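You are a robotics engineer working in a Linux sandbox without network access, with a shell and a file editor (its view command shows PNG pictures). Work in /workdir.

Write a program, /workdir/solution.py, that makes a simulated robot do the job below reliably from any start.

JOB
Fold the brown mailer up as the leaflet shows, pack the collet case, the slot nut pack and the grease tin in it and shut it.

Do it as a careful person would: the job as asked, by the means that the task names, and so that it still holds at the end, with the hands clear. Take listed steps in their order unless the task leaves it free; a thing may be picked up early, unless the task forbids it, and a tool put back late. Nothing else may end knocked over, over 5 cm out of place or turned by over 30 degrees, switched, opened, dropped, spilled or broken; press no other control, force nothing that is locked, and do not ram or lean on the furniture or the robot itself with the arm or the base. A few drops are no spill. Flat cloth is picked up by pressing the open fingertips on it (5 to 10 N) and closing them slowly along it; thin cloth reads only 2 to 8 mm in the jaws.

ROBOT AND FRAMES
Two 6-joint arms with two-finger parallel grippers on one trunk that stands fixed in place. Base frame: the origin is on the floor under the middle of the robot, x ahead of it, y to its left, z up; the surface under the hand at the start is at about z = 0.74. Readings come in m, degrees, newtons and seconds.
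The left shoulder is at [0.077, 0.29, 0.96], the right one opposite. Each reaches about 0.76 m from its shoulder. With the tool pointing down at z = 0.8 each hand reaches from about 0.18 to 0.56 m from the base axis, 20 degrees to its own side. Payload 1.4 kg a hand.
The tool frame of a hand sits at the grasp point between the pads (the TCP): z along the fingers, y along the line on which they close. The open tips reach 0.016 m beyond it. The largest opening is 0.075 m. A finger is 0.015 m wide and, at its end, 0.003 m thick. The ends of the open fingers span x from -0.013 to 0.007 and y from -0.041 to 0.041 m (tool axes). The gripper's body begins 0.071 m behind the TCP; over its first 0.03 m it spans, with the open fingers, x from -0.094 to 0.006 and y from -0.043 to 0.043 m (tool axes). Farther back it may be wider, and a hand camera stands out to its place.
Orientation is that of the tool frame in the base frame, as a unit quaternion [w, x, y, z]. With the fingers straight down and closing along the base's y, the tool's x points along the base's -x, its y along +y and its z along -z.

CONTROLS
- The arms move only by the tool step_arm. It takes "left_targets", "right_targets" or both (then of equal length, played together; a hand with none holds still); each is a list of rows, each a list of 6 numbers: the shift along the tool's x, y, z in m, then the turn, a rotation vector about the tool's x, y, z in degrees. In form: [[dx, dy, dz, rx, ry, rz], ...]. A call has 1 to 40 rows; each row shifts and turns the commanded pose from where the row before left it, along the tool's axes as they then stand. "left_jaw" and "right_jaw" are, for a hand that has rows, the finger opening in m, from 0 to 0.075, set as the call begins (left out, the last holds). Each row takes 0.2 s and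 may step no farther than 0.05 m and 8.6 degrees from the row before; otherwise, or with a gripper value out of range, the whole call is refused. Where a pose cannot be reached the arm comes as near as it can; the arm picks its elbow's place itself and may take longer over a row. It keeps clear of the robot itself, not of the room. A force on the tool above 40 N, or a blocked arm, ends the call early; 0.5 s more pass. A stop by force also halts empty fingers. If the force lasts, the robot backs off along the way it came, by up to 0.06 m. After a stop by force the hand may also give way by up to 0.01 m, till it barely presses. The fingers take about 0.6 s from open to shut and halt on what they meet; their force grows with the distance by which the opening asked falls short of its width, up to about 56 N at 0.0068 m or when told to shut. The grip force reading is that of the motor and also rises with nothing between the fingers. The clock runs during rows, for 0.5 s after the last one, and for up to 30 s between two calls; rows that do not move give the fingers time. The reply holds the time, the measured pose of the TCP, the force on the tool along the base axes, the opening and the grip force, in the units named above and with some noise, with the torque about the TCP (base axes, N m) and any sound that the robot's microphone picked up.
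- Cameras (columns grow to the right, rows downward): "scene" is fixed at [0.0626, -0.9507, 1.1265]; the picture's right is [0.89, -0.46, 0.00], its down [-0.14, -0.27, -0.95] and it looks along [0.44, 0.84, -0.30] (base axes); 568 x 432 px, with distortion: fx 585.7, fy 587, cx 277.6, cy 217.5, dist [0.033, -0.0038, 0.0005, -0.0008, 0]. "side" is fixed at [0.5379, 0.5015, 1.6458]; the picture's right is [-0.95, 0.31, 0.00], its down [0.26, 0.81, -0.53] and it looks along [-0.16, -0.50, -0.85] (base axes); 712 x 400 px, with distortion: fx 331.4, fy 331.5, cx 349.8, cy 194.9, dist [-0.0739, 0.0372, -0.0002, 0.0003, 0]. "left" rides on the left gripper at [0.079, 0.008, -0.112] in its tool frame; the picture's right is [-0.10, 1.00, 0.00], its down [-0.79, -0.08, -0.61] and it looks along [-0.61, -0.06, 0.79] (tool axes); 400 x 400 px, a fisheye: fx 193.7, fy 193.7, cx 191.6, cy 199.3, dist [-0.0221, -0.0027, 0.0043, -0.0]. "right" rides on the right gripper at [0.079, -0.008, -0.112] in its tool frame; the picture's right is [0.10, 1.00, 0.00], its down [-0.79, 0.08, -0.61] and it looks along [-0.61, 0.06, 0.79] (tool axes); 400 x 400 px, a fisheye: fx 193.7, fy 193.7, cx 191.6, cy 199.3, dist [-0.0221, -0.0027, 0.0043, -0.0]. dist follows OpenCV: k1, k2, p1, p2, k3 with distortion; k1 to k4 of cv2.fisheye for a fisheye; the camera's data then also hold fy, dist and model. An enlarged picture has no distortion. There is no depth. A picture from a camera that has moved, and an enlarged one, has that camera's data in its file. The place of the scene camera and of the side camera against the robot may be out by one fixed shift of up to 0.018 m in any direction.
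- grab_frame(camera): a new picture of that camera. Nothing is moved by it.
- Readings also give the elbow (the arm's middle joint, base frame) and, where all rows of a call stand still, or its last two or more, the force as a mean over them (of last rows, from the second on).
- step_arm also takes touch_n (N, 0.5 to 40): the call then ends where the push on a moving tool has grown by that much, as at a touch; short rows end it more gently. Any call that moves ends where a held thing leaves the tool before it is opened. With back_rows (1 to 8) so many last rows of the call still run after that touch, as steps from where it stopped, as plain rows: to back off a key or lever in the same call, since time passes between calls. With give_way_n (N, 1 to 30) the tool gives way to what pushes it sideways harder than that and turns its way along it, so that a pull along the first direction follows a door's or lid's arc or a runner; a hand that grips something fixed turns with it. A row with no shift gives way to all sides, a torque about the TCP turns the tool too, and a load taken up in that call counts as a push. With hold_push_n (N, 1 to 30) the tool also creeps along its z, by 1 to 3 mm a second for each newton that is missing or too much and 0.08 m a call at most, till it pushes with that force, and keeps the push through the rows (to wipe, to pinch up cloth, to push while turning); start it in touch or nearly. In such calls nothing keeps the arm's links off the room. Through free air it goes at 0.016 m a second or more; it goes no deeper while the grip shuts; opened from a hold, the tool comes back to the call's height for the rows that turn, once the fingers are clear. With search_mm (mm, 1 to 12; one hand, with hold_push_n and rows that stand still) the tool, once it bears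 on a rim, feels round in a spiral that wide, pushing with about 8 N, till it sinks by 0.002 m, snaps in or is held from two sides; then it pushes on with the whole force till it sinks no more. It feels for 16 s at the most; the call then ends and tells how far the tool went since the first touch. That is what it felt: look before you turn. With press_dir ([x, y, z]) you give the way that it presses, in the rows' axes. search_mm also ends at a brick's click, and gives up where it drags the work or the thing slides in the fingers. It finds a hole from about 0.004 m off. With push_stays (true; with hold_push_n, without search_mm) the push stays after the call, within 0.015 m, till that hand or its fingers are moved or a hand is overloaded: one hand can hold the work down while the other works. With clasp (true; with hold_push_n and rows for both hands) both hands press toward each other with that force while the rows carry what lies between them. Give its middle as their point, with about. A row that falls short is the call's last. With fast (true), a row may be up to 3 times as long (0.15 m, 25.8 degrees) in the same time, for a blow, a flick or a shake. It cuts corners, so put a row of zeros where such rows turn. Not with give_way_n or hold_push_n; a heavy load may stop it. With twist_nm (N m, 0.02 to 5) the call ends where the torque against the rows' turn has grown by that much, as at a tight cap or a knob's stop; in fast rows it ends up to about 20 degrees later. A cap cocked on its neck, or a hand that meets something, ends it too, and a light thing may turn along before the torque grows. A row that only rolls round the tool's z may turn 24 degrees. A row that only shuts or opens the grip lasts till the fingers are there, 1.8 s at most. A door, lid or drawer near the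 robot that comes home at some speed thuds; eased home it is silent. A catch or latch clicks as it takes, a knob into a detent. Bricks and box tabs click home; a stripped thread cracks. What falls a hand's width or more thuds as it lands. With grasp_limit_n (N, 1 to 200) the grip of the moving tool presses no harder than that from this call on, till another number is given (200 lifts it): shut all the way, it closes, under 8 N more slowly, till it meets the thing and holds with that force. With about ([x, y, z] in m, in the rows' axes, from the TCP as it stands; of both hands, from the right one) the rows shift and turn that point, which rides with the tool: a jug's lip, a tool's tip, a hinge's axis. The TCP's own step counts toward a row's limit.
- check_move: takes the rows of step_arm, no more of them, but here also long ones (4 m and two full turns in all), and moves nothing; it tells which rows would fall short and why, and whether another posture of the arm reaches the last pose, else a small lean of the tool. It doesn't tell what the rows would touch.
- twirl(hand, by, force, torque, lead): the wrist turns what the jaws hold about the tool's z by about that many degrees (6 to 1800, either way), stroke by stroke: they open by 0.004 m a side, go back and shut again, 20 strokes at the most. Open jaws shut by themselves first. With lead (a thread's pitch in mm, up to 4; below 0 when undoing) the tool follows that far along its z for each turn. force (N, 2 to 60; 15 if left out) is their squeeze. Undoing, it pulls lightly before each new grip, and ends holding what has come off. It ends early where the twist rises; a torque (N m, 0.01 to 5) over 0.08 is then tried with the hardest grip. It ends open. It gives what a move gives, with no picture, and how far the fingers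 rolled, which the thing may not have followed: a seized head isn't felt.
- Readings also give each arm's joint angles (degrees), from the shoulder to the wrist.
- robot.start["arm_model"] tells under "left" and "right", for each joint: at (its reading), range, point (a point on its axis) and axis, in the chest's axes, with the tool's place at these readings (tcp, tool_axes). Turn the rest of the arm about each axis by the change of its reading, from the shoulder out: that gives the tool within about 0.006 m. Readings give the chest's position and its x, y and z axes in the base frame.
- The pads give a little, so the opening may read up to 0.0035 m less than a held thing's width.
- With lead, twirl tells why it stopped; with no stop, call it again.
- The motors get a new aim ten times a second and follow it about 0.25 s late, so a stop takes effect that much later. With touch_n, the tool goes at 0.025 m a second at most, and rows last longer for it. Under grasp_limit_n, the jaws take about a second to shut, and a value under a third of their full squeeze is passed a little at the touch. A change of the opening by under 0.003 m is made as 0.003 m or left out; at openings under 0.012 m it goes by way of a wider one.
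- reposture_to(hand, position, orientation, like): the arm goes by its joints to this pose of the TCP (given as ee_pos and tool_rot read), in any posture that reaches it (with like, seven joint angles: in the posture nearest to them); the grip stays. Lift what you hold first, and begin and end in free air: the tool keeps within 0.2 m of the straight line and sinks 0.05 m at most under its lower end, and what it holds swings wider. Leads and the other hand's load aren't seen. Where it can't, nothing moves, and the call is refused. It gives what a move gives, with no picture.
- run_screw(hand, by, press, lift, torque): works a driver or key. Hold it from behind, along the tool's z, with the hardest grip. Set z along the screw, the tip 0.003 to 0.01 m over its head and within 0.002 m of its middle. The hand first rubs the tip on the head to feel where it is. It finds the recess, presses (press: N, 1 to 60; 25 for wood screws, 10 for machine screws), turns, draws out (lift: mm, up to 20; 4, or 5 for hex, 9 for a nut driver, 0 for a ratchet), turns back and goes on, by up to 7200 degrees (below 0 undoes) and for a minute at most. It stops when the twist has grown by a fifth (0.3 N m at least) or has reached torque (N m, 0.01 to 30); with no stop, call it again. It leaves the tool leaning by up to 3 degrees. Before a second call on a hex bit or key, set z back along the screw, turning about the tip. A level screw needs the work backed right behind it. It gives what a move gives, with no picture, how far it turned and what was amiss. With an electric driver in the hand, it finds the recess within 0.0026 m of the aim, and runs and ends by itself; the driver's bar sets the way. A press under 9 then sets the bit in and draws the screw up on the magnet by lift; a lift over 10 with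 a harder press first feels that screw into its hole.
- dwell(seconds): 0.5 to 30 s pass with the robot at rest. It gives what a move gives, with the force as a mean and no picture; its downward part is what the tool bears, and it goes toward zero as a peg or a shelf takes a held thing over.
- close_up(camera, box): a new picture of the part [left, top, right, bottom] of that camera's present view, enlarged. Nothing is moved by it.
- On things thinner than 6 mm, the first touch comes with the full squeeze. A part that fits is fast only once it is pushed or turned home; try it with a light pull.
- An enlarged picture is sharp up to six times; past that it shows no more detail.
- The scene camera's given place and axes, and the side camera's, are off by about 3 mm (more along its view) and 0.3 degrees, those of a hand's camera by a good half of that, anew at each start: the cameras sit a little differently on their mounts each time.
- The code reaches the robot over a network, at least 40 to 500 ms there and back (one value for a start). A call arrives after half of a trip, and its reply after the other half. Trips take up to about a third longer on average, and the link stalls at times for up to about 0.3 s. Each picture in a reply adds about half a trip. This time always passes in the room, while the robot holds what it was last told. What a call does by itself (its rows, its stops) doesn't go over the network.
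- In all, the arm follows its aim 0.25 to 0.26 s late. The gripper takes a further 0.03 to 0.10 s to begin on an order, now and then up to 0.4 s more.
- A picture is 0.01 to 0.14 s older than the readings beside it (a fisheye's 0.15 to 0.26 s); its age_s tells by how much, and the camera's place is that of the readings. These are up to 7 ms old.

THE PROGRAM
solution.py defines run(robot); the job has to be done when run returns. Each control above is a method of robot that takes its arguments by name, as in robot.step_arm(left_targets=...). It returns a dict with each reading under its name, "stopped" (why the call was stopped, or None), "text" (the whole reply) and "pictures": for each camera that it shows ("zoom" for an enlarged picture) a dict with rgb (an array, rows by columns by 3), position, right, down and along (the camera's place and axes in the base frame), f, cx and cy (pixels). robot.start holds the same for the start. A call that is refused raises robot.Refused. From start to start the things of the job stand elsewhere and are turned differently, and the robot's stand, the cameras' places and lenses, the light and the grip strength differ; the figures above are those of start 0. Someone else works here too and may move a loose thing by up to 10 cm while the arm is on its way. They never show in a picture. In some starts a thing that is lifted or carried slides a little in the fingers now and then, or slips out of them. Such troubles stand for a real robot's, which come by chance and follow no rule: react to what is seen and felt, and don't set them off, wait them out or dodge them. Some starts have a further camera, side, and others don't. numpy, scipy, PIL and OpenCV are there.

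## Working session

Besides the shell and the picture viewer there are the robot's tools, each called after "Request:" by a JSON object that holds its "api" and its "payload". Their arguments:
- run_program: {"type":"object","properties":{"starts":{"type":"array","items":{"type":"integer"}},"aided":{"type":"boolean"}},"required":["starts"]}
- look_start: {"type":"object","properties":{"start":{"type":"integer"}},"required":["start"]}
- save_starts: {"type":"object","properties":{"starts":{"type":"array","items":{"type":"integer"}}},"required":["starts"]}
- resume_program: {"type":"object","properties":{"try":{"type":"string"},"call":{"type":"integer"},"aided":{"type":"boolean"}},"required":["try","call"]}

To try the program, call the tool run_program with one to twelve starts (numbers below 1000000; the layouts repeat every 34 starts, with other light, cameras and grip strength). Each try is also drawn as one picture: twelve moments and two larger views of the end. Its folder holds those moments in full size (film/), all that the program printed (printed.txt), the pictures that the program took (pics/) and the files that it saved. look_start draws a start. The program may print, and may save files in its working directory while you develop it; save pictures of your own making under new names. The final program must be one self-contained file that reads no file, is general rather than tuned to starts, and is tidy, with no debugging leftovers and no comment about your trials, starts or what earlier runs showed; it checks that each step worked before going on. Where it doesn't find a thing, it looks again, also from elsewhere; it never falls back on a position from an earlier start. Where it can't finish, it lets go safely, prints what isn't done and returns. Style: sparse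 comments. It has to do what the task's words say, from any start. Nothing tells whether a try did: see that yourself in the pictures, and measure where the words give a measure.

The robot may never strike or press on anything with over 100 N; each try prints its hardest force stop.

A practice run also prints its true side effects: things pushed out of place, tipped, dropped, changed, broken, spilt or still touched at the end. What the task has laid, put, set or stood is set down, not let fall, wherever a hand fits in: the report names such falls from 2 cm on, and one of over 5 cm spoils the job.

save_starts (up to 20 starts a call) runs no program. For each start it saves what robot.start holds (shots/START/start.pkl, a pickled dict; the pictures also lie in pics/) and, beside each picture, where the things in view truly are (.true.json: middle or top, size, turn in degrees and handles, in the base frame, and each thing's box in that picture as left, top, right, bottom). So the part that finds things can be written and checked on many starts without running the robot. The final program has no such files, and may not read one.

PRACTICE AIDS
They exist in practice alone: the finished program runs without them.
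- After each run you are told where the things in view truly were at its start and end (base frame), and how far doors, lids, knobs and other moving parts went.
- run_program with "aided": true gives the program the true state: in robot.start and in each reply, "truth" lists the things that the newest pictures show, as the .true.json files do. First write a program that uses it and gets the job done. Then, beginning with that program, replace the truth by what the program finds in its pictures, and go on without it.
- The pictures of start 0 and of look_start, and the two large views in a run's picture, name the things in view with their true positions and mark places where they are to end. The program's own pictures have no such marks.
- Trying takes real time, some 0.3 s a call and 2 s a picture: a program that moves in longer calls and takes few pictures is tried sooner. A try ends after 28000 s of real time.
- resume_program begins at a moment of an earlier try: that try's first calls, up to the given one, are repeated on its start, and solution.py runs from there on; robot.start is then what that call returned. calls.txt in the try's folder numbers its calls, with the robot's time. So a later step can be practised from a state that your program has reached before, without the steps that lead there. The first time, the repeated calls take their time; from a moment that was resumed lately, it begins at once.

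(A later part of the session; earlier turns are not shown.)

Request:
{"api": "run_program", "payload": {"starts": [136,137,138,140,141,142,143,144,158,161,164,167], "aided": true}}

```text
start 136: the program ran to its end; ended at 1140 s after 459 calls; force stops 0; side effects: none; picture: runs/136_start136/film.png
truly, at the start (base frame, m): brown mailer middle [0.486, 0.077, 0.741], turned 42.0 degrees; collet case middle [0.41, -0.392, 0.75], turned -61.0 degrees; brown mailer inside top [0.484, 0.08, 0.743], turned 42.0 degrees; slot nut pack middle [0.381, -0.187, 0.751], turned 89.0 degrees; grease tin middle [0.581, 0.349, 0.749], turned -111.0 degrees; brown mailer left inner wall middle [0.354, -0.043, 0.741], turned to 0.0 degrees (shut 90.0, open 0.0); brown mailer left wall top middle [0.375, -0.024, 0.741], turned to 0.0 degrees (shut 90.0, open 0.0); brown mailer left outer wall middle [0.398, -0.004, 0.741], turned to -0.0 degrees (shut 90.0, open 0.0); brown mailer left front ear middle [0.456, -0.058, 0.741], turned to -0.0 degrees (shut 90.0, open 0.0); brown mailer left lid wing middle [0.303, 0.128, 0.741], turned to 0.0 degrees (shut 90.0, open 0.0); brown mailer lid middle [0.379, 0.195, 0.741], turned to -0.0 degrees (shut 90.0, open 0.0); brown mailer left back ear middle [0.349, 0.059, 0.741], turned to 0.0 degrees (shut 90.0, open 0.0); brown mailer tuck flap middle [0.328, 0.251, 0.741], turned to -0.0 degrees (shut 90.0, open 0.0); brown mailer back wall middle [0.432, 0.137, 0.741], turned to -0.0 degrees (shut 90.0, open 0.0); brown mailer right lid wing middle [0.453, 0.264, 0.741], turned to 0.0 degrees (shut 90.0, open 0.0); brown mailer front wall middle [0.54, 0.018, 0.741], turned to 0.0 degrees (shut 90.0, open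 0.0)
truly, at the end (base frame, m): brown mailer middle [0.386, 0.043, 0.741], turned -85.0 degrees; collet case middle [0.387, -0.008, 0.753], turned 7.0 degrees; brown mailer inside top [0.39, 0.043, 0.743], turned -85.0 degrees; slot nut pack middle [0.379, 0.098, 0.754], turned -3.0 degrees; grease tin middle [0.375, 0.046, 0.752], turned -109.0 degrees; brown mailer right wall top middle [0.394, -0.047, 0.795], turned to 78.5 degrees (shut 90.0, open 0.0); brown mailer left wall top middle [0.379, 0.133, 0.795], turned to 83.1 degrees (shut 90.0, open 0.0); brown mailer left back ear middle [0.409, 0.135, 0.766], turned to 89.5 degrees (shut 90.0, open 0.0); brown mailer right outer wall middle [0.394, -0.05, 0.768], turned to 89.6 degrees (shut 90.0, open 0.0); brown mailer left outer wall middle [0.379, 0.136, 0.768], turned to 89.5 degrees (shut 90.0, open 0.0); brown mailer right lid wing middle [0.393, -0.039, 0.773], turned to 88.8 degrees (shut 90.0, open 0.0); brown mailer right inner wall middle [0.393, -0.043, 0.77], turned to 100.6 degrees (shut 90.0, open 0.0); brown mailer left lid wing middle [0.38, 0.125, 0.773], turned to 88.8 degrees (shut 90.0, open 0.0); brown mailer left inner wall middle [0.379, 0.129, 0.769], turned to 96.1 degrees (shut 90.0, open 0.0); brown mailer right front ear middle [0.363, -0.049, 0.767], turned to 89.5 degrees (shut 90.0, open 0.0); brown mailer left front ear middle [0.348, 0.13, 0.767], turned to 89.5 degrees (shut 90.0, open 0.0)
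truly, parts that move: brown mailer left inner wall turns from 90 (shut) to 0 (open) degrees: 0 at the start, -0.2 to 105.9 on the way, 96.1 at the end; brown mailer left wall top turns from 90 (shut) to 0 (open) degrees: 0 at the start, -0.3 to 98.7 on the way, 83.1 at the end; brown mailer left outer wall turns from 90 (shut) to 0 (open) degrees: -0 at the start, -0.8 to 90.5 on the way, 89.5 at the end; brown mailer left front ear turns from 90 (shut) to 0 (open) degrees: -0 at the start, -5.3 to 142.1 on the way, 89.5 at the end; brown mailer left lid wing turns from 90 (shut) to 0 (open) degrees: 0 at the start, -6.6 to 90.3 on the way, 88.8 at the end; brown mailer lid turns from 90 (shut) to 0 (open) degrees: -0 at the start, -0.4 to 91.1 on the way, 91.1 at the end; brown mailer left back ear turns from 90 (shut) to 0 (open) degrees: 0 at the start, -4.2 to 137.6 on the way, 89.5 at the end; brown mailer tuck flap turns from 90 (shut) to 0 (open) degrees: -0 at the start, -0 to 128 on the way, 88.4 at the end
[456] off | 386,43 y-85.5 t0 
[459] seen [390.4  28.1 -87.6] err [  4.4 -14.9  -2.2] lid=91/83 innerL=96/99
== saved z at call 459 t=1139

start 137: the program ran to its end; ended at 1058 s after 511 calls; force stops 1, the hardest at 40 N; side effects: none; picture: runs/136_start137/film.png
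truly, at the start (base frame, m): brown mailer middle [0.347, -0.02, 0.741], turned -66.0 degrees; collet case middle [0.295, -0.468, 0.75], turned 141.0 degrees; brown mailer inside top [0.351, -0.019, 0.743], turned -66.0 degrees; slot nut pack middle [0.256, -0.348, 0.751], turned 100.0 degrees; grease tin middle [0.246, 0.261, 0.749], turned -39.0 degrees; brown mailer left front ear middle [0.229, 0.051, 0.741], turned to -0.0 degrees (shut 90.0, open 0.0); brown mailer left outer wall middle [0.298, 0.089, 0.741], turned to -0.0 degrees (shut 90.0, open 0.0); brown mailer left wall top middle [0.286, 0.117, 0.741], turned to 0.0 degrees (shut 90.0, open 0.0); brown mailer front wall middle [0.274, -0.053, 0.741], turned to 0.0 degrees (shut 90.0, open 0.0); brown mailer left inner wall middle [0.274, 0.143, 0.741], turned to 0.0 degrees (shut 90.0, open 0.0); brown mailer left back ear middle [0.373, 0.115, 0.741], turned to 0.0 degrees (shut 90.0, open 0.0); brown mailer back wall middle [0.421, 0.012, 0.741], turned to -0.0 degrees (shut 90.0, open 0.0); brown mailer right front ear middle [0.321, -0.156, 0.741], turned to -0.0 degrees (shut 90.0, open 0.0); brown mailer right outer wall middle [0.396, -0.13, 0.741], turned to -0.0 degrees (shut 90.0, open 0.0); brown mailer right inner wall middle [0.42, -0.184, 0.741], turned to 0.0 degrees (shut 90.0, open 0.0); brown mailer left lid wing middle [0.453, 0.137, 0.741], turned to 0.0 degrees (shut 90.0, open 0.0)
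truly, at the end (base frame, m): brown mailer middle [0.404, 0.034, 0.741], turned -90.0 degrees; collet case middle [0.396, -0.018, 0.753], turned 178.0 degrees; brown mailer inside top [0.408, 0.034, 0.743], turned -90.0 degrees; slot nut pack middle [0.399, 0.082, 0.754], turned -177.0 degrees; grease tin middle [0.402, 0.025, 0.752], turned 58.0 degrees; brown mailer left wall top middle [0.404, 0.124, 0.795], turned to 83.5 degrees (shut 90.0, open 0.0); brown mailer right wall top middle [0.404, -0.056, 0.795], turned to 77.1 degrees (shut 90.0, open 0.0); brown mailer left outer wall middle [0.404, 0.128, 0.768], turned to 89.5 degrees (shut 90.0, open 0.0); brown mailer left back ear middle [0.434, 0.124, 0.766], turned to 89.5 degrees (shut 90.0, open 0.0); brown mailer right back ear middle [0.434, -0.056, 0.766], turned to 89.5 degrees (shut 90.0, open 0.0); brown mailer left lid wing middle [0.404, 0.117, 0.773], turned to 88.8 degrees (shut 90.0, open 0.0); brown mailer left inner wall middle [0.404, 0.121, 0.769], turned to 95.7 degrees (shut 90.0, open 0.0); brown mailer right outer wall middle [0.404, -0.059, 0.768], turned to 89.6 degrees (shut 90.0, open 0.0); brown mailer right lid wing middle [0.404, -0.048, 0.773], turned to 88.8 degrees (shut 90.0, open 0.0); brown mailer right inner wall middle [0.404, -0.052, 0.77], turned to 101.9 degrees (shut 90.0, open 0.0); brown mailer right front ear middle [0.373, -0.056, 0.767], turned to 89.5 degrees (shut 90.0, open 0.0)
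truly, parts that move: brown mailer left front ear turns from 90 (shut) to 0 (open) degrees: -0 at the start, -4.7 to 140.7 on the way, 89.5 at the end; brown mailer left outer wall turns from 90 (shut) to 0 (open) degrees: -0 at the start, -0.5 to 90.5 on the way, 89.5 at the end; brown mailer left wall top turns from 90 (shut) to 0 (open) degrees: 0 at the start, -0.2 to 98.9 on the way, 83.5 at the end; brown mailer front wall turns from 90 (shut) to 0 (open) degrees: 0 at the start, 0 to 139.3 on the way, 89 at the end; brown mailer left inner wall turns from 90 (shut) to 0 (open) degrees: 0 at the start, -0.1 to 106.4 on the way, 95.7 at the end; brown mailer left back ear turns from 90 (shut) to 0 (open) degrees: 0 at the start, -3.9 to 132.7 on the way, 89.5 at the end; brown mailer back wall turns from 90 (shut) to 0 (open) degrees: -0 at the start, -0.1 to 91.5 on the way, 91.4 at the end; brown mailer right front ear turns from 90 (shut) to 0 (open) degrees: -0 at the start, -9.6 to 144.8 on the way, 89.5 at the end
[508] off | 404,34 y-90.0 t0 
[511] seen [396.   36.9 -90. ] err [-8.   2.9  0. ] lid=91/83 topL=84/78 innerL=96/100
== saved z at call 511 t=1058

start 138: the program ran to its end; ended at 1046 s after 446 calls; force stops 1, the hardest at 40 N; side effects: none; picture: runs/136_start138/film.png
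truly, at the start (base frame, m): brown mailer middle [0.283, -0.072, 0.741], turned -112.0 degrees; collet case middle [0.224, -0.449, 0.75], turned -112.0 degrees; brown mailer inside top [0.287, -0.074, 0.743], turned -112.0 degrees; slot nut pack middle [0.312, -0.319, 0.751], turned -54.0 degrees; grease tin middle [0.291, 0.329, 0.749], turned 121.0 degrees; brown mailer right back ear middle [0.315, -0.207, 0.741], turned to 0.0 degrees (shut 90.0, open 0.0); brown mailer right lid wing middle [0.395, -0.226, 0.741], turned to 0.0 degrees (shut 90.0, open 0.0); brown mailer left outer wall middle [0.328, 0.039, 0.741], turned to -0.0 degrees (shut 90.0, open 0.0); brown mailer front wall middle [0.209, -0.042, 0.741], turned to 0.0 degrees (shut 90.0, open 0.0); brown mailer left front ear middle [0.252, 0.063, 0.741], turned to -0.0 degrees (shut 90.0, open 0.0); brown mailer right inner wall middle [0.217, -0.238, 0.741], turned to 0.0 degrees (shut 90.0, open 0.0); brown mailer right wall top middle [0.227, -0.211, 0.741], turned to 0.0 degrees (shut 90.0, open 0.0); brown mailer left wall top middle [0.339, 0.067, 0.741], turned to 0.0 degrees (shut 90.0, open 0.0); brown mailer right outer wall middle [0.239, -0.184, 0.741], turned to -0.0 degrees (shut 90.0, open 0.0); brown mailer back wall middle [0.358, -0.102, 0.741], turned to -0.0 degrees (shut 90.0, open 0.0); brown mailer left back ear middle [0.399, 0.004, 0.741], turned to 0.0 degrees (shut 90.0, open 0.0)
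truly, at the end (base frame, m): brown mailer middle [0.407, 0.046, 0.741], turned -88.0 degrees; collet case middle [0.406, -0.005, 0.753], turned 4.0 degrees; brown mailer inside top [0.411, 0.046, 0.743], turned -88.0 degrees; slot nut pack middle [0.402, 0.101, 0.754], turned -5.0 degrees; brown mailer right wall top middle [0.41, -0.044, 0.795], turned to 77.1 degrees (shut 90.0, open 0.0); brown mailer left wall top middle [0.404, 0.136, 0.795], turned to 82.9 degrees (shut 90.0, open 0.0); brown mailer right outer wall middle [0.41, -0.047, 0.768], turned to 89.6 degrees (shut 90.0, open 0.0); brown mailer right back ear middle [0.44, -0.043, 0.766], turned to 89.5 degrees (shut 90.0, open 0.0); brown mailer left outer wall middle [0.403, 0.139, 0.768], turned to 89.5 degrees (shut 90.0, open 0.0); brown mailer left back ear middle [0.433, 0.137, 0.766], turned to 89.5 degrees (shut 90.0, open 0.0); brown mailer right inner wall middle [0.41, -0.04, 0.77], turned to 101.9 degrees (shut 90.0, open 0.0); brown mailer right lid wing middle [0.41, -0.036, 0.773], turned to 88.8 degrees (shut 90.0, open 0.0); brown mailer left lid wing middle [0.404, 0.128, 0.773], turned to 88.8 degrees (shut 90.0, open 0.0); brown mailer left inner wall middle [0.404, 0.132, 0.769], turned to 96.3 degrees (shut 90.0, open 0.0); brown mailer left front ear middle [0.373, 0.135, 0.767], turned to 89.5 degrees (shut 90.0, open 0.0); brown mailer lid middle [0.407, 0.046, 0.792], turned to 91.1 degrees (shut 90.0, open 0.0)
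truly, parts that move: brown mailer right back ear turns from 90 (shut) to 0 (open) degrees: 0 at the start, -1 to 132.8 on the way, 89.5 at the end; brown mailer right lid wing turns from 90 (shut) to 0 (open) degrees: 0 at the start, 0 to 91.2 on the way, 88.8 at the end; brown mailer left outer wall turns from 90 (shut) to 0 (open) degrees: -0 at the start, -2 to 90.7 on the way, 89.5 at the end; brown mailer front wall turns from 90 (shut) to 0 (open) degrees: 0 at the start, 0 to 139.3 on the way, 89 at the end; brown mailer left front ear turns from 90 (shut) to 0 (open) degrees: -0 at the start, -3.8 to 148.5 on the way, 89.5 at the end; brown mailer right inner wall turns from 90 (shut) to 0 (open) degrees: 0 at the start, 0 to 110.2 on the way, 101.9 at the end; brown mailer right wall top turns from 90 (shut) to 0 (open) degrees: 0 at the start, 0 to 80.3 on the way, 77.1 at the end; brown mailer left wall top turns from 90 (shut) to 0 (open) degrees: 0 at the start, -0.5 to 98.8 on the way, 82.9 at the end
[443] off | 407,46 y-87.6 t0 
[446] seen [397.2  40.7 -89. ] err [-9.8 -5.3 -1.1] lid=91/84 outerL=90/86 topL=83/78 innerL=96/100
== saved z at call 446 t=1045

start 140: the program ran to its end; ended at 1103 s after 507 calls; force stops 3, the hardest at 40 N; side effects: none; picture: runs/136_start140/film.png
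truly, at the start (base frame, m): brown mailer middle [0.405, 0.03, 0.741], turned 28.0 degrees; collet case middle [0.373, -0.226, 0.75], turned 2.0 degrees; brown mailer inside top [0.403, 0.033, 0.743], turned 28.0 degrees; slot nut pack middle [0.225, -0.219, 0.751], turned 157.0 degrees; grease tin middle [0.267, 0.38, 0.749], turned -174.0 degrees; brown mailer lid middle [0.33, 0.17, 0.741], turned to -0.0 degrees (shut 90.0, open 0.0); brown mailer tuck flap middle [0.294, 0.237, 0.741], turned to -0.0 degrees (shut 90.0, open 0.0); brown mailer right lid wing middle [0.419, 0.219, 0.741], turned to 0.0 degrees (shut 90.0, open 0.0); brown mailer back wall middle [0.367, 0.101, 0.741], turned to -0.0 degrees (shut 90.0, open 0.0); brown mailer right back ear middle [0.468, 0.153, 0.741], turned to 0.0 degrees (shut 90.0, open 0.0); brown mailer left lid wing middle [0.24, 0.124, 0.741], turned to 0.0 degrees (shut 90.0, open 0.0); brown mailer left front ear middle [0.342, -0.093, 0.741], turned to -0.0 degrees (shut 90.0, open 0.0); brown mailer left back ear middle [0.267, 0.046, 0.741], turned to 0.0 degrees (shut 90.0, open 0.0); brown mailer left inner wall middle [0.246, -0.054, 0.741], turned to 0.0 degrees (shut 90.0, open 0.0); brown mailer left wall top middle [0.272, -0.041, 0.741], turned to 0.0 degrees (shut 90.0, open 0.0); brown mailer left outer wall middle [0.299, -0.027, 0.741], turned to -0.0 degrees (shut 90.0, open 0.0)
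truly, at the end (base frame, m): brown mailer middle [0.404, 0.03, 0.741], turned -91.0 degrees; collet case middle [0.4, -0.018, 0.753], turned -180.0 degrees; brown mailer inside top [0.408, 0.03, 0.743], turned -91.0 degrees; slot nut pack middle [0.225, -0.219, 0.751], turned 157.0 degrees; grease tin middle [0.267, 0.38, 0.749], turned -174.0 degrees; brown mailer right lid wing middle [0.458, -0.072, 0.848], turned to 0.9 degrees (shut 90.0, open 0.0); brown mailer left lid wing middle [0.459, 0.131, 0.848], turned to 4.4 degrees (shut 90.0, open 0.0); brown mailer right wall top middle [0.403, -0.06, 0.795], turned to 76.6 degrees (shut 90.0, open 0.0); brown mailer left wall top middle [0.405, 0.121, 0.795], turned to 81.2 degrees (shut 90.0, open 0.0); brown mailer tuck flap middle [0.46, 0.03, 0.922], turned to 0.1 degrees (shut 90.0, open 0.0); brown mailer left back ear middle [0.436, 0.12, 0.767], turned to 89.5 degrees (shut 90.0, open 0.0); brown mailer right outer wall middle [0.403, -0.063, 0.768], turned to 89.6 degrees (shut 90.0, open 0.0); brown mailer left outer wall middle [0.405, 0.124, 0.768], turned to 89.6 degrees (shut 90.0, open 0.0); brown mailer right inner wall middle [0.403, -0.056, 0.77], turned to 102.4 degrees (shut 90.0, open 0.0); brown mailer left inner wall middle [0.405, 0.117, 0.77], turned to 98.5 degrees (shut 90.0, open 0.0); brown mailer left front ear middle [0.375, 0.121, 0.767], turned to 89.5 degrees (shut 90.0, open 0.0)
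truly, parts that move: brown mailer lid turns from 90 (shut) to 0 (open) degrees: -0 at the start, -0.2 to 6 on the way, 0.2 at the end; brown mailer tuck flap turns from 90 (shut) to 0 (open) degrees: -0 at the start, -0.1 to 0.1 on the way, 0.1 at the end; brown mailer right lid wing turns from 90 (shut) to 0 (open) degrees: 0 at the start, 0 to 1.4 on the way, 0.9 at the end; brown mailer back wall turns from 90 (shut) to 0 (open) degrees: -0 at the start, -0.1 to 89.2 on the way, 89.2 at the end; brown mailer right back ear turns from 90 (shut) to 0 (open) degrees: 0 at the start, -1.1 to 132.1 on the way, 89.5 at the end; brown mailer left lid wing turns from 90 (shut) to 0 (open) degrees: 0 at the start, -6.7 to 40.6 on the way, 4.4 at the end; brown mailer left front ear turns from 90 (shut) to 0 (open) degrees: -0 at the start, -4.1 to 146.2 on the way, 89.5 at the end; brown mailer left back ear turns from 90 (shut) to 0 (open) degrees: 0 at the start, -4.2 to 133.5 on the way, 89.5 at the end
[507] seen [391.   36.2 -90.2] err [-13.    6.2   0.4] back=89/86 lid=0/5 tuck=0/-3 wingL=4/8 topL=81/76 outerR=90/86
FAILED Trouble('the slot nut pack is not in the mailer') [('pack', 1748)]
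[507]  | 404,30 y-90.6 t0

start 141: the program ran to its end; ended at 1057 s after 480 calls; force stops 2, the hardest at 40 N; side effects: none; picture: runs/136_start141/film.png
truly, at the start (base frame, m): brown mailer middle [0.312, 0.102, 0.741], turned -85.0 degrees; collet case middle [0.511, -0.063, 0.75], turned 64.0 degrees; brown mailer inside top [0.316, 0.103, 0.743], turned -85.0 degrees; slot nut pack middle [0.349, -0.186, 0.751], turned -162.0 degrees; grease tin middle [0.267, 0.401, 0.749], turned 10.0 degrees; brown mailer right front ear middle [0.243, -0.018, 0.741], turned to -0.0 degrees (shut 90.0, open 0.0); brown mailer right outer wall middle [0.322, -0.017, 0.741], turned to -0.0 degrees (shut 90.0, open 0.0); brown mailer right wall top middle [0.325, -0.047, 0.741], turned to 0.0 degrees (shut 90.0, open 0.0); brown mailer right inner wall middle [0.327, -0.076, 0.741], turned to 0.0 degrees (shut 90.0, open 0.0); brown mailer right back ear middle [0.4, -0.004, 0.741], turned to 0.0 degrees (shut 90.0, open 0.0); brown mailer front wall middle [0.232, 0.095, 0.741], turned to 0.0 degrees (shut 90.0, open 0.0); brown mailer left wall top middle [0.299, 0.251, 0.741], turned to 0.0 degrees (shut 90.0, open 0.0); brown mailer left inner wall middle [0.297, 0.281, 0.741], turned to 0.0 degrees (shut 90.0, open 0.0); brown mailer left outer wall middle [0.302, 0.222, 0.741], turned to -0.0 degrees (shut 90.0, open 0.0); brown mailer back wall middle [0.392, 0.109, 0.741], turned to -0.0 degrees (shut 90.0, open 0.0); brown mailer left back ear middle [0.381, 0.222, 0.741], turned to 0.0 degrees (shut 90.0, open 0.0)
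truly, at the end (base frame, m): brown mailer middle [0.403, 0.031, 0.741], turned -91.0 degrees; collet case middle [0.4, -0.026, 0.753], turned -176.0 degrees; slot nut pack middle [0.4, 0.08, 0.754], turned 169.0 degrees; grease tin middle [0.393, 0.02, 0.752], turned -71.0 degrees; brown mailer right wall top middle [0.401, -0.059, 0.795], turned to 76.6 degrees (shut 90.0, open 0.0); brown mailer left wall top middle [0.404, 0.121, 0.795], turned to 80.0 degrees (shut 90.0, open 0.0); brown mailer right back ear middle [0.431, -0.06, 0.766], turned to 89.5 degrees (shut 90.0, open 0.0); brown mailer left back ear middle [0.434, 0.12, 0.766], turned to 89.5 degrees (shut 90.0, open 0.0); brown mailer right outer wall middle [0.401, -0.063, 0.768], turned to 89.6 degrees (shut 90.0, open 0.0); brown mailer left outer wall middle [0.404, 0.124, 0.768], turned to 89.6 degrees (shut 90.0, open 0.0); brown mailer right inner wall middle [0.402, -0.056, 0.77], turned to 102.4 degrees (shut 90.0, open 0.0); brown mailer right lid wing middle [0.402, -0.052, 0.773], turned to 88.8 degrees (shut 90.0, open 0.0); brown mailer left lid wing middle [0.404, 0.113, 0.773], turned to 88.8 degrees (shut 90.0, open 0.0); brown mailer left inner wall middle [0.404, 0.117, 0.77], turned to 99.2 degrees (shut 90.0, open 0.0); brown mailer right front ear middle [0.371, -0.059, 0.767], turned to 89.5 degrees (shut 90.0, open 0.0); leaflet middle [0.552, -0.366, 0.873], turned -93.0 degrees
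truly, parts that move: brown mailer right front ear turns from 90 (shut) to 0 (open) degrees: -0 at the start, -9.9 to 140.8 on the way, 89.5 at the end; brown mailer right outer wall turns from 90 (shut) to 0 (open) degrees: -0 at the start, -0 to 90.6 on the way, 89.6 at the end; brown mailer right wall top turns from 90 (shut) to 0 (open) degrees: 0 at the start, -0.6 to 81.2 on the way, 76.6 at the end; brown mailer right inner wall turns from 90 (shut) to 0 (open) degrees: 0 at the start, -0.5 to 116.7 on the way, 102.4 at the end; brown mailer right back ear turns from 90 (shut) to 0 (open) degrees: 0 at the start, -0.8 to 131.4 on the way, 89.5 at the end; brown mailer front wall turns from 90 (shut) to 0 (open) degrees: 0 at the start, 0 to 139.5 on the way, 89.1 at the end; brown mailer left wall top turns from 90 (shut) to 0 (open) degrees: 0 at the start, -0.5 to 88.4 on the way, 80 at the end; brown mailer left inner wall turns from 90 (shut) to 0 (open) degrees: 0 at the start, -0.4 to 106.7 on the way, 99.2 at the end
[477] off | 403,31 y-90.6 t0 
[480] seen [398.9  33.4 -90.2] err [-4.1  2.4  0.7] lid=91/83
== saved z at call 480 t=1056

start 142: the program ran to its end; ended at 1434 s after 689 calls; force stops 5, the hardest at 40 N; side effects: none; picture: runs/136_start142/film.png
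truly, at the start (base frame, m): brown mailer middle [0.261, -0.083, 0.741], turned -70.0 degrees; collet case middle [0.414, -0.29, 0.75], turned -52.0 degrees; brown mailer inside top [0.265, -0.081, 0.743], turned -70.0 degrees; slot nut pack middle [0.319, -0.429, 0.751], turned -125.0 degrees; grease tin middle [0.32, 0.252, 0.749], turned -158.0 degrees; brown mailer left back ear middle [0.296, 0.051, 0.741], turned to 0.0 degrees (shut 90.0, open 0.0); brown mailer left outer wall middle [0.22, 0.03, 0.741], turned to -0.0 degrees (shut 90.0, open 0.0); brown mailer back wall middle [0.337, -0.055, 0.741], turned to -0.0 degrees (shut 90.0, open 0.0); brown mailer left wall top middle [0.209, 0.058, 0.741], turned to 0.0 degrees (shut 90.0, open 0.0); brown mailer left inner wall middle [0.199, 0.086, 0.741], turned to 0.0 degrees (shut 90.0, open 0.0); brown mailer left lid wing middle [0.377, 0.067, 0.741], turned to 0.0 degrees (shut 90.0, open 0.0); brown mailer left front ear middle [0.147, -0.003, 0.741], turned to -0.0 degrees (shut 90.0, open 0.0); brown mailer lid middle [0.411, -0.028, 0.741], turned to -0.0 degrees (shut 90.0, open 0.0); brown mailer right inner wall middle [0.322, -0.251, 0.741], turned to 0.0 degrees (shut 90.0, open 0.0); brown mailer front wall middle [0.185, -0.11, 0.741], turned to 0.0 degrees (shut 90.0, open 0.0); brown mailer right wall top middle [0.312, -0.224, 0.741], turned to 0.0 degrees (shut 90.0, open 0.0)
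truly, at the end (base frame, m): brown mailer middle [0.401, 0.022, 0.741], turned -92.0 degrees; collet case middle [0.395, -0.029, 0.753], turned -2.0 degrees; brown mailer inside top [0.405, 0.022, 0.743], turned -92.0 degrees; slot nut pack middle [0.4, 0.079, 0.754], turned 167.0 degrees; grease tin middle [0.39, 0.026, 0.752], turned -108.0 degrees; brown mailer left wall top middle [0.404, 0.113, 0.795], turned to 81.8 degrees (shut 90.0, open 0.0); brown mailer right wall top middle [0.399, -0.068, 0.795], turned to 75.1 degrees (shut 90.0, open 0.0); brown mailer left back ear middle [0.433, 0.112, 0.766], turned to 89.5 degrees (shut 90.0, open 0.0); brown mailer right back ear middle [0.429, -0.069, 0.766], turned to 89.5 degrees (shut 90.0, open 0.0); brown mailer left outer wall middle [0.404, 0.116, 0.768], turned to 89.5 degrees (shut 90.0, open 0.0); brown mailer right outer wall middle [0.399, -0.071, 0.768], turned to 89.7 degrees (shut 90.0, open 0.0); brown mailer left lid wing middle [0.403, 0.105, 0.773], turned to 88.8 degrees (shut 90.0, open 0.0); brown mailer left inner wall middle [0.403, 0.109, 0.769], turned to 97.4 degrees (shut 90.0, open 0.0); brown mailer right inner wall middle [0.399, -0.064, 0.77], turned to 103.9 degrees (shut 90.0, open 0.0); brown mailer right lid wing middle [0.399, -0.06, 0.773], turned to 88.8 degrees (shut 90.0, open 0.0); brown mailer right front ear middle [0.368, -0.067, 0.767], turned to 89.5 degrees (shut 90.0, open 0.0)
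truly, parts that move: brown mailer left back ear turns from 90 (shut) to 0 (open) degrees: 0 at the start, -4.8 to 136.3 on the way, 89.5 at the end; brown mailer left outer wall turns from 90 (shut) to 0 (open) degrees: -0 at the start, -1.3 to 90.5 on the way, 89.5 at the end; brown mailer back wall turns from 90 (shut) to 0 (open) degrees: -0 at the start, -0 to 91.5 on the way, 91.4 at the end; brown mailer left wall top turns from 90 (shut) to 0 (open) degrees: 0 at the start, 0 to 98.6 on the way, 81.8 at the end; brown mailer left inner wall turns from 90 (shut) to 0 (open) degrees: 0 at the start, 0 to 105.9 on the way, 97.4 at the end; brown mailer left lid wing turns from 90 (shut) to 0 (open) degrees: 0 at the start, -5.8 to 92.6 on the way, 88.8 at the end; brown mailer left front ear turns from 90 (shut) to 0 (open) degrees: -0 at the start, -5.3 to 148.1 on the way, 89.5 at the end; brown mailer lid turns from 90 (shut) to 0 (open) degrees: -0 at the start, -1.2 to 91.1 on the way, 91.1 at the end
[686] off | 401,22 y-91.8 t0 
[689] seen [396.1  32.4 -90. ] err [-4.9 10.4  1.6] lid=91/83 topL=82/79 topR=75/81 innerR=104/99
== saved z at call 689 t=1433

start 143: the program ran to its end; ended at 955 s after 468 calls; force stops 2, the hardest at 40 N; side effects: none; picture: runs/136_start143/film.png
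truly, at the start (base frame, m): brown mailer middle [0.259, 0.145, 0.741], turned -93.0 degrees; collet case middle [0.298, -0.142, 0.75], turned 0.0 degrees; brown mailer inside top [0.263, 0.145, 0.743], turned -93.0 degrees; slot nut pack middle [0.473, -0.068, 0.751], turned -118.0 degrees; grease tin middle [0.419, 0.348, 0.749], turned -87.0 degrees; brown mailer left back ear middle [0.344, 0.254, 0.741], turned to 0.0 degrees (shut 90.0, open 0.0); brown mailer left outer wall middle [0.265, 0.265, 0.741], turned to -0.0 degrees (shut 90.0, open 0.0); brown mailer right inner wall middle [0.25, -0.034, 0.741], turned to 0.0 degrees (shut 90.0, open 0.0); brown mailer right wall top middle [0.251, -0.005, 0.741], turned to 0.0 degrees (shut 90.0, open 0.0); brown mailer left wall top middle [0.267, 0.295, 0.741], turned to 0.0 degrees (shut 90.0, open 0.0); brown mailer right outer wall middle [0.253, 0.025, 0.741], turned to -0.0 degrees (shut 90.0, open 0.0); brown mailer left inner wall middle [0.269, 0.324, 0.741], turned to 0.0 degrees (shut 90.0, open 0.0); brown mailer right back ear middle [0.332, 0.028, 0.741], turned to 0.0 degrees (shut 90.0, open 0.0); brown mailer left lid wing middle [0.425, 0.238, 0.741], turned to 0.0 degrees (shut 90.0, open 0.0); brown mailer back wall middle [0.34, 0.141, 0.741], turned to -0.0 degrees (shut 90.0, open 0.0); brown mailer left front ear middle [0.186, 0.263, 0.741], turned to -0.0 degrees (shut 90.0, open 0.0)
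truly, at the end (base frame, m): brown mailer middle [0.408, 0.023, 0.741], turned -91.0 degrees; slot nut pack middle [0.405, 0.079, 0.754], turned 170.0 degrees; grease tin middle [0.396, 0.026, 0.752], turned -86.0 degrees; brown mailer right wall top middle [0.406, -0.067, 0.795], turned to 78.2 degrees (shut 90.0, open 0.0); brown mailer left wall top middle [0.41, 0.114, 0.795], turned to 82.5 degrees (shut 90.0, open 0.0); brown mailer right outer wall middle [0.406, -0.07, 0.768], turned to 89.6 degrees (shut 90.0, open 0.0); brown mailer left outer wall middle [0.41, 0.117, 0.768], turned to 89.5 degrees (shut 90.0, open 0.0); brown mailer left back ear middle [0.44, 0.113, 0.766], turned to 89.5 degrees (shut 90.0, open 0.0); brown mailer right back ear middle [0.436, -0.067, 0.766], turned to 89.5 degrees (shut 90.0, open 0.0); brown mailer right lid wing middle [0.406, -0.059, 0.773], turned to 88.8 degrees (shut 90.0, open 0.0); brown mailer right inner wall middle [0.406, -0.063, 0.77], turned to 100.8 degrees (shut 90.0, open 0.0); brown mailer left lid wing middle [0.41, 0.106, 0.773], turned to 88.8 degrees (shut 90.0, open 0.0); brown mailer left inner wall middle [0.41, 0.11, 0.769], turned to 96.7 degrees (shut 90.0, open 0.0); brown mailer right front ear middle [0.375, -0.066, 0.767], turned to 89.5 degrees (shut 90.0, open 0.0); brown mailer left front ear middle [0.379, 0.114, 0.767], turned to 89.5 degrees (shut 90.0, open 0.0); brown mailer lid middle [0.408, 0.023, 0.792], turned to 91.2 degrees (shut 90.0, open 0.0)
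truly, parts that move: brown mailer left back ear turns from 90 (shut) to 0 (open) degrees: 0 at the start, -5 to 134 on the way, 89.5 at the end; brown mailer left outer wall turns from 90 (shut) to 0 (open) degrees: -0 at the start, -0.1 to 90.7 on the way, 89.5 at the end; brown mailer right inner wall turns from 90 (shut) to 0 (open) degrees: 0 at the start, -0.1 to 109.8 on the way, 100.8 at the end; brown mailer right wall top turns from 90 (shut) to 0 (open) degrees: 0 at the start, -0.1 to 80.8 on the way, 78.2 at the end; brown mailer left wall top turns from 90 (shut) to 0 (open) degrees: 0 at the start, -0.4 to 98.6 on the way, 82.5 at the end; brown mailer right outer wall turns from 90 (shut) to 0 (open) degrees: -0 at the start, -0 to 90.5 on the way, 89.6 at the end; brown mailer left inner wall turns from 90 (shut) to 0 (open) degrees: 0 at the start, -0.3 to 109.3 on the way, 96.7 at the end; brown mailer right back ear turns from 90 (shut) to 0 (open) degrees: 0 at the start, -1.1 to 136.4 on the way, 89.5 at the end
[465] off | 408,23 y-91.2 t0 
[468] seen [397.3  35.8 -89.6] err [-10.7  12.8   1.7] lid=91/84
== saved z at call 468 t=954

start 144: the program ran to its end; ended at 975 s after 433 calls; force stops 1, the hardest at 40 N; side effects: mailer right side is still touched; mailer right inner is still touched; mailer left side is still touched; mailer left inner is still touched; picture: runs/136_start144/film.png
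truly, at the start (base frame, m): brown mailer middle [0.318, 0.165, 0.741], turned 171.0 degrees; collet case middle [0.482, 0.022, 0.75], turned -100.0 degrees; brown mailer inside top [0.318, 0.161, 0.743], turned 171.0 degrees; slot nut pack middle [0.361, -0.258, 0.751], turned 118.0 degrees; grease tin middle [0.405, 0.39, 0.749], turned -63.0 degrees; brown mailer lid middle [0.294, 0.007, 0.741], turned to -0.0 degrees (shut 90.0, open 0.0); brown mailer tuck flap middle [0.282, -0.067, 0.741], turned to -0.0 degrees (shut 90.0, open 0.0); brown mailer right lid wing middle [0.194, 0.022, 0.741], turned to 0.0 degrees (shut 90.0, open 0.0); brown mailer front wall middle [0.33, 0.244, 0.741], turned to 0.0 degrees (shut 90.0, open 0.0); brown mailer back wall middle [0.306, 0.085, 0.741], turned to -0.0 degrees (shut 90.0, open 0.0); brown mailer left lid wing middle [0.394, -0.009, 0.741], turned to 0.0 degrees (shut 90.0, open 0.0); brown mailer right back ear middle [0.194, 0.104, 0.741], turned to 0.0 degrees (shut 90.0, open 0.0); brown mailer right front ear middle [0.218, 0.26, 0.741], turned to -0.0 degrees (shut 90.0, open 0.0); brown mailer left front ear middle [0.442, 0.226, 0.741], turned to -0.0 degrees (shut 90.0, open 0.0); brown mailer left back ear middle [0.418, 0.069, 0.741], turned to 0.0 degrees (shut 90.0, open 0.0); brown mailer right outer wall middle [0.2, 0.183, 0.741], turned to -0.0 degrees (shut 90.0, open 0.0)
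truly, at the end (base frame, m): brown mailer middle [0.368, 0.131, 0.741], turned -89.0 degrees; collet case middle [0.257, -0.348, 0.75], turned -109.0 degrees; brown mailer inside top [0.372, 0.131, 0.743], turned -89.0 degrees; slot nut pack middle [0.36, -0.258, 0.751], turned 115.0 degrees; grease tin middle [0.455, 0.471, 0.749], turned -63.0 degrees; brown mailer right inner wall middle [0.37, 0.044, 0.77], turned to 102.1 degrees (shut 90.0, open 0.0); brown mailer right outer wall middle [0.37, 0.037, 0.768], turned to 89.7 degrees (shut 90.0, open 0.0); brown mailer left front ear middle [0.334, 0.22, 0.768], turned to 89.5 degrees (shut 90.0, open 0.0); brown mailer left outer wall middle [0.366, 0.224, 0.768], turned to 89.8 degrees (shut 90.0, open 0.0); brown mailer left inner wall middle [0.366, 0.218, 0.77], turned to 107.3 degrees (shut 90.0, open 0.0); brown mailer right front ear middle [0.338, 0.04, 0.768], turned to 89.5 degrees (shut 90.0, open 0.0); brown mailer right wall top middle [0.37, 0.04, 0.795], turned to 78.3 degrees (shut 90.0, open 0.0); brown mailer left wall top middle [0.366, 0.221, 0.796], turned to 73.0 degrees (shut 90.0, open 0.0); brown mailer left back ear middle [0.398, 0.221, 0.768], turned to 89.5 degrees (shut 90.0, open 0.0); brown mailer front wall middle [0.313, 0.129, 0.768], turned to 87.2 degrees (shut 90.0, open 0.0); brown mailer right lid wing middle [0.43, 0.031, 0.848], turned to 0.9 degrees (shut 90.0, open 0.0)
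truly, parts that move: brown mailer lid turns from 90 (shut) to 0 (open) degrees: -0 at the start, -0.4 to 7 on the way, 0.5 at the end; brown mailer tuck flap turns from 90 (shut) to 0 (open) degrees: -0 at the start, -0 to 0.2 on the way, 0.1 at the end; brown mailer right lid wing turns from 90 (shut) to 0 (open) degrees: 0 at the start, -0.3 to 1.4 on the way, 0.9 at the end; brown mailer front wall turns from 90 (shut) to 0 (open) degrees: 0 at the start, -0.1 to 139.4 on the way, 87.2 at the end; brown mailer back wall turns from 90 (shut) to 0 (open) degrees: -0 at the start, -0 to 89.6 on the way, 87.9 at the end; brown mailer left lid wing turns from 90 (shut) to 0 (open) degrees: 0 at the start, -6.6 to 32.8 on the way, 3 at the end; brown mailer right back ear turns from 90 (shut) to 0 (open) degrees: 0 at the start, -1.2 to 133.5 on the way, 89.5 at the end; brown mailer right front ear turns from 90 (shut) to 0 (open) degrees: -0 at the start, -9.8 to 141.4 on the way, 89.5 at the end
[432] wring -3 at [-96 -12  10] F [-2 -3 -3] w8.6 | 368,131 y-88.8 t0 topL=73 innerL=108
  [433] text: left hand short: row 1 (row 1: the arm would meet the robot's body; short by 0.007 m and 3.0 degrees)
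too many stops

start 158: the program ran to its end; ended at 1371 s after 602 calls; force stops 6, the hardest at 40 N; side effects: none; picture: runs/136_start158/film.png
truly, at the start (base frame, m): brown mailer middle [0.352, 0.064, 0.741], turned -93.0 degrees; collet case middle [0.297, -0.332, 0.75], turned 36.0 degrees; brown mailer inside top [0.356, 0.064, 0.743], turned -93.0 degrees; slot nut pack middle [0.28, -0.158, 0.751], turned -6.0 degrees; grease tin middle [0.47, 0.343, 0.749], turned 100.0 degrees; brown mailer left outer wall middle [0.357, 0.184, 0.741], turned to -0.0 degrees (shut 90.0, open 0.0); brown mailer left wall top middle [0.359, 0.214, 0.741], turned to 0.0 degrees (shut 90.0, open 0.0); brown mailer right inner wall middle [0.344, -0.115, 0.741], turned to 0.0 degrees (shut 90.0, open 0.0); brown mailer left back ear middle [0.436, 0.174, 0.741], turned to 0.0 degrees (shut 90.0, open 0.0); brown mailer left inner wall middle [0.36, 0.243, 0.741], turned to 0.0 degrees (shut 90.0, open 0.0); brown mailer right wall top middle [0.345, -0.085, 0.741], turned to 0.0 degrees (shut 90.0, open 0.0); brown mailer left front ear middle [0.278, 0.181, 0.741], turned to -0.0 degrees (shut 90.0, open 0.0); brown mailer right outer wall middle [0.347, -0.056, 0.741], turned to -0.0 degrees (shut 90.0, open 0.0); brown mailer back wall middle [0.432, 0.061, 0.741], turned to -0.0 degrees (shut 90.0, open 0.0); leaflet middle [0.52, -0.313, 0.873], turned -111.0 degrees; brown mailer front wall middle [0.272, 0.068, 0.741], turned to 0.0 degrees (shut 90.0, open 0.0)
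truly, at the end (base frame, m): brown mailer middle [0.402, 0.031, 0.741], turned -91.0 degrees; collet case middle [0.402, -0.025, 0.753], turned 4.0 degrees; brown mailer inside top [0.406, 0.031, 0.743], turned -91.0 degrees; grease tin middle [0.393, 0.033, 0.752], turned 98.0 degrees; leaflet middle [0.52, -0.313, 0.873], turned -111.0 degrees; brown mailer left wall top middle [0.404, 0.121, 0.795], turned to 82.7 degrees (shut 90.0, open 0.0); brown mailer right wall top middle [0.401, -0.059, 0.795], turned to 74.7 degrees (shut 90.0, open 0.0); brown mailer left back ear middle [0.433, 0.121, 0.766], turned to 89.5 degrees (shut 90.0, open 0.0); brown mailer left outer wall middle [0.404, 0.125, 0.768], turned to 89.5 degrees (shut 90.0, open 0.0); brown mailer right outer wall middle [0.4, -0.062, 0.768], turned to 89.7 degrees (shut 90.0, open 0.0); brown mailer left lid wing middle [0.404, 0.113, 0.773], turned to 88.8 degrees (shut 90.0, open 0.0); brown mailer left inner wall middle [0.404, 0.117, 0.769], turned to 96.5 degrees (shut 90.0, open 0.0); brown mailer right inner wall middle [0.401, -0.055, 0.77], turned to 104.3 degrees (shut 90.0, open 0.0); brown mailer left front ear middle [0.373, 0.122, 0.767], turned to 89.5 degrees (shut 90.0, open 0.0); brown mailer lid middle [0.402, 0.031, 0.792], turned to 91.1 degrees (shut 90.0, open 0.0); brown mailer back wall middle [0.455, 0.03, 0.768], turned to 91.4 degrees (shut 90.0, open 0.0)
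truly, parts that move: brown mailer left outer wall turns from 90 (shut) to 0 (open) degrees: -0 at the start, -0.9 to 90.5 on the way, 89.5 at the end; brown mailer left wall top turns from 90 (shut) to 0 (open) degrees: 0 at the start, -0.3 to 98.2 on the way, 82.7 at the end; brown mailer right inner wall turns from 90 (shut) to 0 (open) degrees: 0 at the start, -0.1 to 119.4 on the way, 104.3 at the end; brown mailer left back ear turns from 90 (shut) to 0 (open) degrees: 0 at the start, -3.4 to 134.7 on the way, 89.5 at the end; brown mailer left inner wall turns from 90 (shut) to 0 (open) degrees: 0 at the start, -0.2 to 99.5 on the way, 96.5 at the end; brown mailer right wall top turns from 90 (shut) to 0 (open) degrees: 0 at the start, -0.2 to 79.9 on the way, 74.7 at the end; brown mailer left front ear turns from 90 (shut) to 0 (open) degrees: -0 at the start, -5.7 to 143.7 on the way, 89.5 at the end; brown mailer right outer wall turns from 90 (shut) to 0 (open) degrees: -0 at the start, -0 to 91.5 on the way, 89.7 at the end
[599] off | 402,31 y-91.2 t0 
[602] seen [398.1  37.  -90.8] err [-3.9  6.   0.4] lid=91/83 innerL=96/100 topR=75/79 innerR=104/100
== saved z at call 602 t=1370

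start 161: the program ran to its end; ended at 1359 s after 703 calls; force stops 2, the hardest at 40 N; side effects: none; picture: runs/136_start161/film.png
truly, at the start (base frame, m): brown mailer middle [0.367, -0.035, 0.741], turned -25.0 degrees; collet case middle [0.222, -0.348, 0.75], turned -17.0 degrees; brown mailer inside top [0.369, -0.031, 0.743], turned -25.0 degrees; slot nut pack middle [0.253, -0.206, 0.751], turned -170.0 degrees; grease tin middle [0.238, 0.28, 0.749], turned -63.0 degrees; brown mailer left outer wall middle [0.259, 0.017, 0.741], turned to -0.0 degrees (shut 90.0, open 0.0); brown mailer left back ear middle [0.299, 0.085, 0.741], turned to 0.0 degrees (shut 90.0, open 0.0); brown mailer left wall top middle [0.232, 0.029, 0.741], turned to 0.0 degrees (shut 90.0, open 0.0); brown mailer left inner wall middle [0.206, 0.042, 0.741], turned to 0.0 degrees (shut 90.0, open 0.0); brown mailer front wall middle [0.333, -0.107, 0.741], turned to 0.0 degrees (shut 90.0, open 0.0); brown mailer left front ear middle [0.231, -0.058, 0.741], turned to -0.0 degrees (shut 90.0, open 0.0); brown mailer right front ear middle [0.436, -0.155, 0.741], turned to -0.0 degrees (shut 90.0, open 0.0); brown mailer left lid wing middle [0.345, 0.154, 0.741], turned to 0.0 degrees (shut 90.0, open 0.0); brown mailer back wall middle [0.402, 0.038, 0.741], turned to -0.0 degrees (shut 90.0, open 0.0); brown mailer lid middle [0.436, 0.109, 0.741], turned to -0.0 degrees (shut 90.0, open 0.0); brown mailer right outer wall middle [0.476, -0.086, 0.741], turned to -0.0 degrees (shut 90.0, open 0.0)
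truly, at the end (base frame, m): brown mailer middle [0.396, 0.031, 0.741], turned -90.0 degrees; collet case middle [0.387, -0.019, 0.753], turned -1.0 degrees; brown mailer inside top [0.4, 0.031, 0.743], turned -90.0 degrees; grease tin middle [0.387, 0.033, 0.752], turned 35.0 degrees; brown mailer left wall top middle [0.396, 0.121, 0.795], turned to 83.0 degrees (shut 90.0, open 0.0); brown mailer right wall top middle [0.395, -0.059, 0.795], turned to 75.8 degrees (shut 90.0, open 0.0); brown mailer left outer wall middle [0.396, 0.125, 0.768], turned to 89.5 degrees (shut 90.0, open 0.0); brown mailer left front ear middle [0.365, 0.121, 0.767], turned to 89.5 degrees (shut 90.0, open 0.0); brown mailer left lid wing middle [0.396, 0.114, 0.773], turned to 88.8 degrees (shut 90.0, open 0.0); brown mailer left inner wall middle [0.396, 0.118, 0.769], turned to 96.2 degrees (shut 90.0, open 0.0); brown mailer right back ear middle [0.425, -0.059, 0.766], turned to 89.5 degrees (shut 90.0, open 0.0); brown mailer right outer wall middle [0.395, -0.062, 0.768], turned to 89.7 degrees (shut 90.0, open 0.0); brown mailer right inner wall middle [0.395, -0.055, 0.77], turned to 103.2 degrees (shut 90.0, open 0.0); brown mailer right lid wing middle [0.396, -0.051, 0.773], turned to 88.8 degrees (shut 90.0, open 0.0); brown mailer left back ear middle [0.426, 0.121, 0.766], turned to 89.5 degrees (shut 90.0, open 0.0); brown mailer right front ear middle [0.365, -0.059, 0.767], turned to 89.5 degrees (shut 90.0, open 0.0)
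truly, parts that move: brown mailer left outer wall turns from 90 (shut) to 0 (open) degrees: -0 at the start, -1.5 to 90.5 on the way, 89.5 at the end; brown mailer left back ear turns from 90 (shut) to 0 (open) degrees: 0 at the start, -3.9 to 133 on the way, 89.5 at the end; brown mailer left wall top turns from 90 (shut) to 0 (open) degrees: 0 at the start, -0.1 to 98.6 on the way, 83 at the end; brown mailer left inner wall turns from 90 (shut) to 0 (open) degrees: 0 at the start, -0.1 to 99.3 on the way, 96.2 at the end; brown mailer front wall turns from 90 (shut) to 0 (open) degrees: 0 at the start, 0 to 139.4 on the way, 89.1 at the end; brown mailer left front ear turns from 90 (shut) to 0 (open) degrees: -0 at the start, -5.2 to 144.2 on the way, 89.5 at the end; brown mailer right front ear turns from 90 (shut) to 0 (open) degrees: -0 at the start, -9.8 to 143 on the way, 89.5 at the end; brown mailer left lid wing turns from 90 (shut) to 0 (open) degrees: 0 at the start, -6.7 to 90 on the way, 88.8 at the end
[700] off | 396,31 y-90.0 t0 
[703] seen [394.   35.2 -89.8] err [-2.   4.2  0.5] lid=91/82 topL=83/78 innerL=96/100 innerR=103/100
== saved z at call 703 t=1358

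start 164: the program ran to its end; ended at 1149 s after 549 calls; force stops 2, the hardest at 40 N; side effects: none; picture: runs/136_start164/film.png
truly, at the start (base frame, m): brown mailer middle [0.368, 0.208, 0.741], turned 56.0 degrees; collet case middle [0.41, -0.129, 0.75], turned 136.0 degrees; brown mailer inside top [0.365, 0.211, 0.743], turned 56.0 degrees; slot nut pack middle [0.299, -0.048, 0.751], turned 150.0 degrees; grease tin middle [0.238, 0.478, 0.749], turned 173.0 degrees; brown mailer left inner wall middle [0.266, 0.061, 0.741], turned to 0.0 degrees (shut 90.0, open 0.0); brown mailer left wall top middle [0.283, 0.085, 0.741], turned to 0.0 degrees (shut 90.0, open 0.0); brown mailer left outer wall middle [0.3, 0.11, 0.741], turned to -0.0 degrees (shut 90.0, open 0.0); brown mailer left front ear middle [0.369, 0.07, 0.741], turned to -0.0 degrees (shut 90.0, open 0.0); brown mailer left back ear middle [0.238, 0.16, 0.741], turned to 0.0 degrees (shut 90.0, open 0.0); brown mailer back wall middle [0.301, 0.254, 0.741], turned to -0.0 degrees (shut 90.0, open 0.0); brown mailer right back ear middle [0.367, 0.347, 0.741], turned to 0.0 degrees (shut 90.0, open 0.0); brown mailer right lid wing middle [0.293, 0.383, 0.741], turned to 0.0 degrees (shut 90.0, open 0.0); brown mailer lid middle [0.236, 0.299, 0.741], turned to -0.0 degrees (shut 90.0, open 0.0); brown mailer right outer wall middle [0.436, 0.307, 0.741], turned to -0.0 degrees (shut 90.0, open 0.0); brown mailer tuck flap middle [0.174, 0.341, 0.741], turned to -0.0 degrees (shut 90.0, open 0.0)
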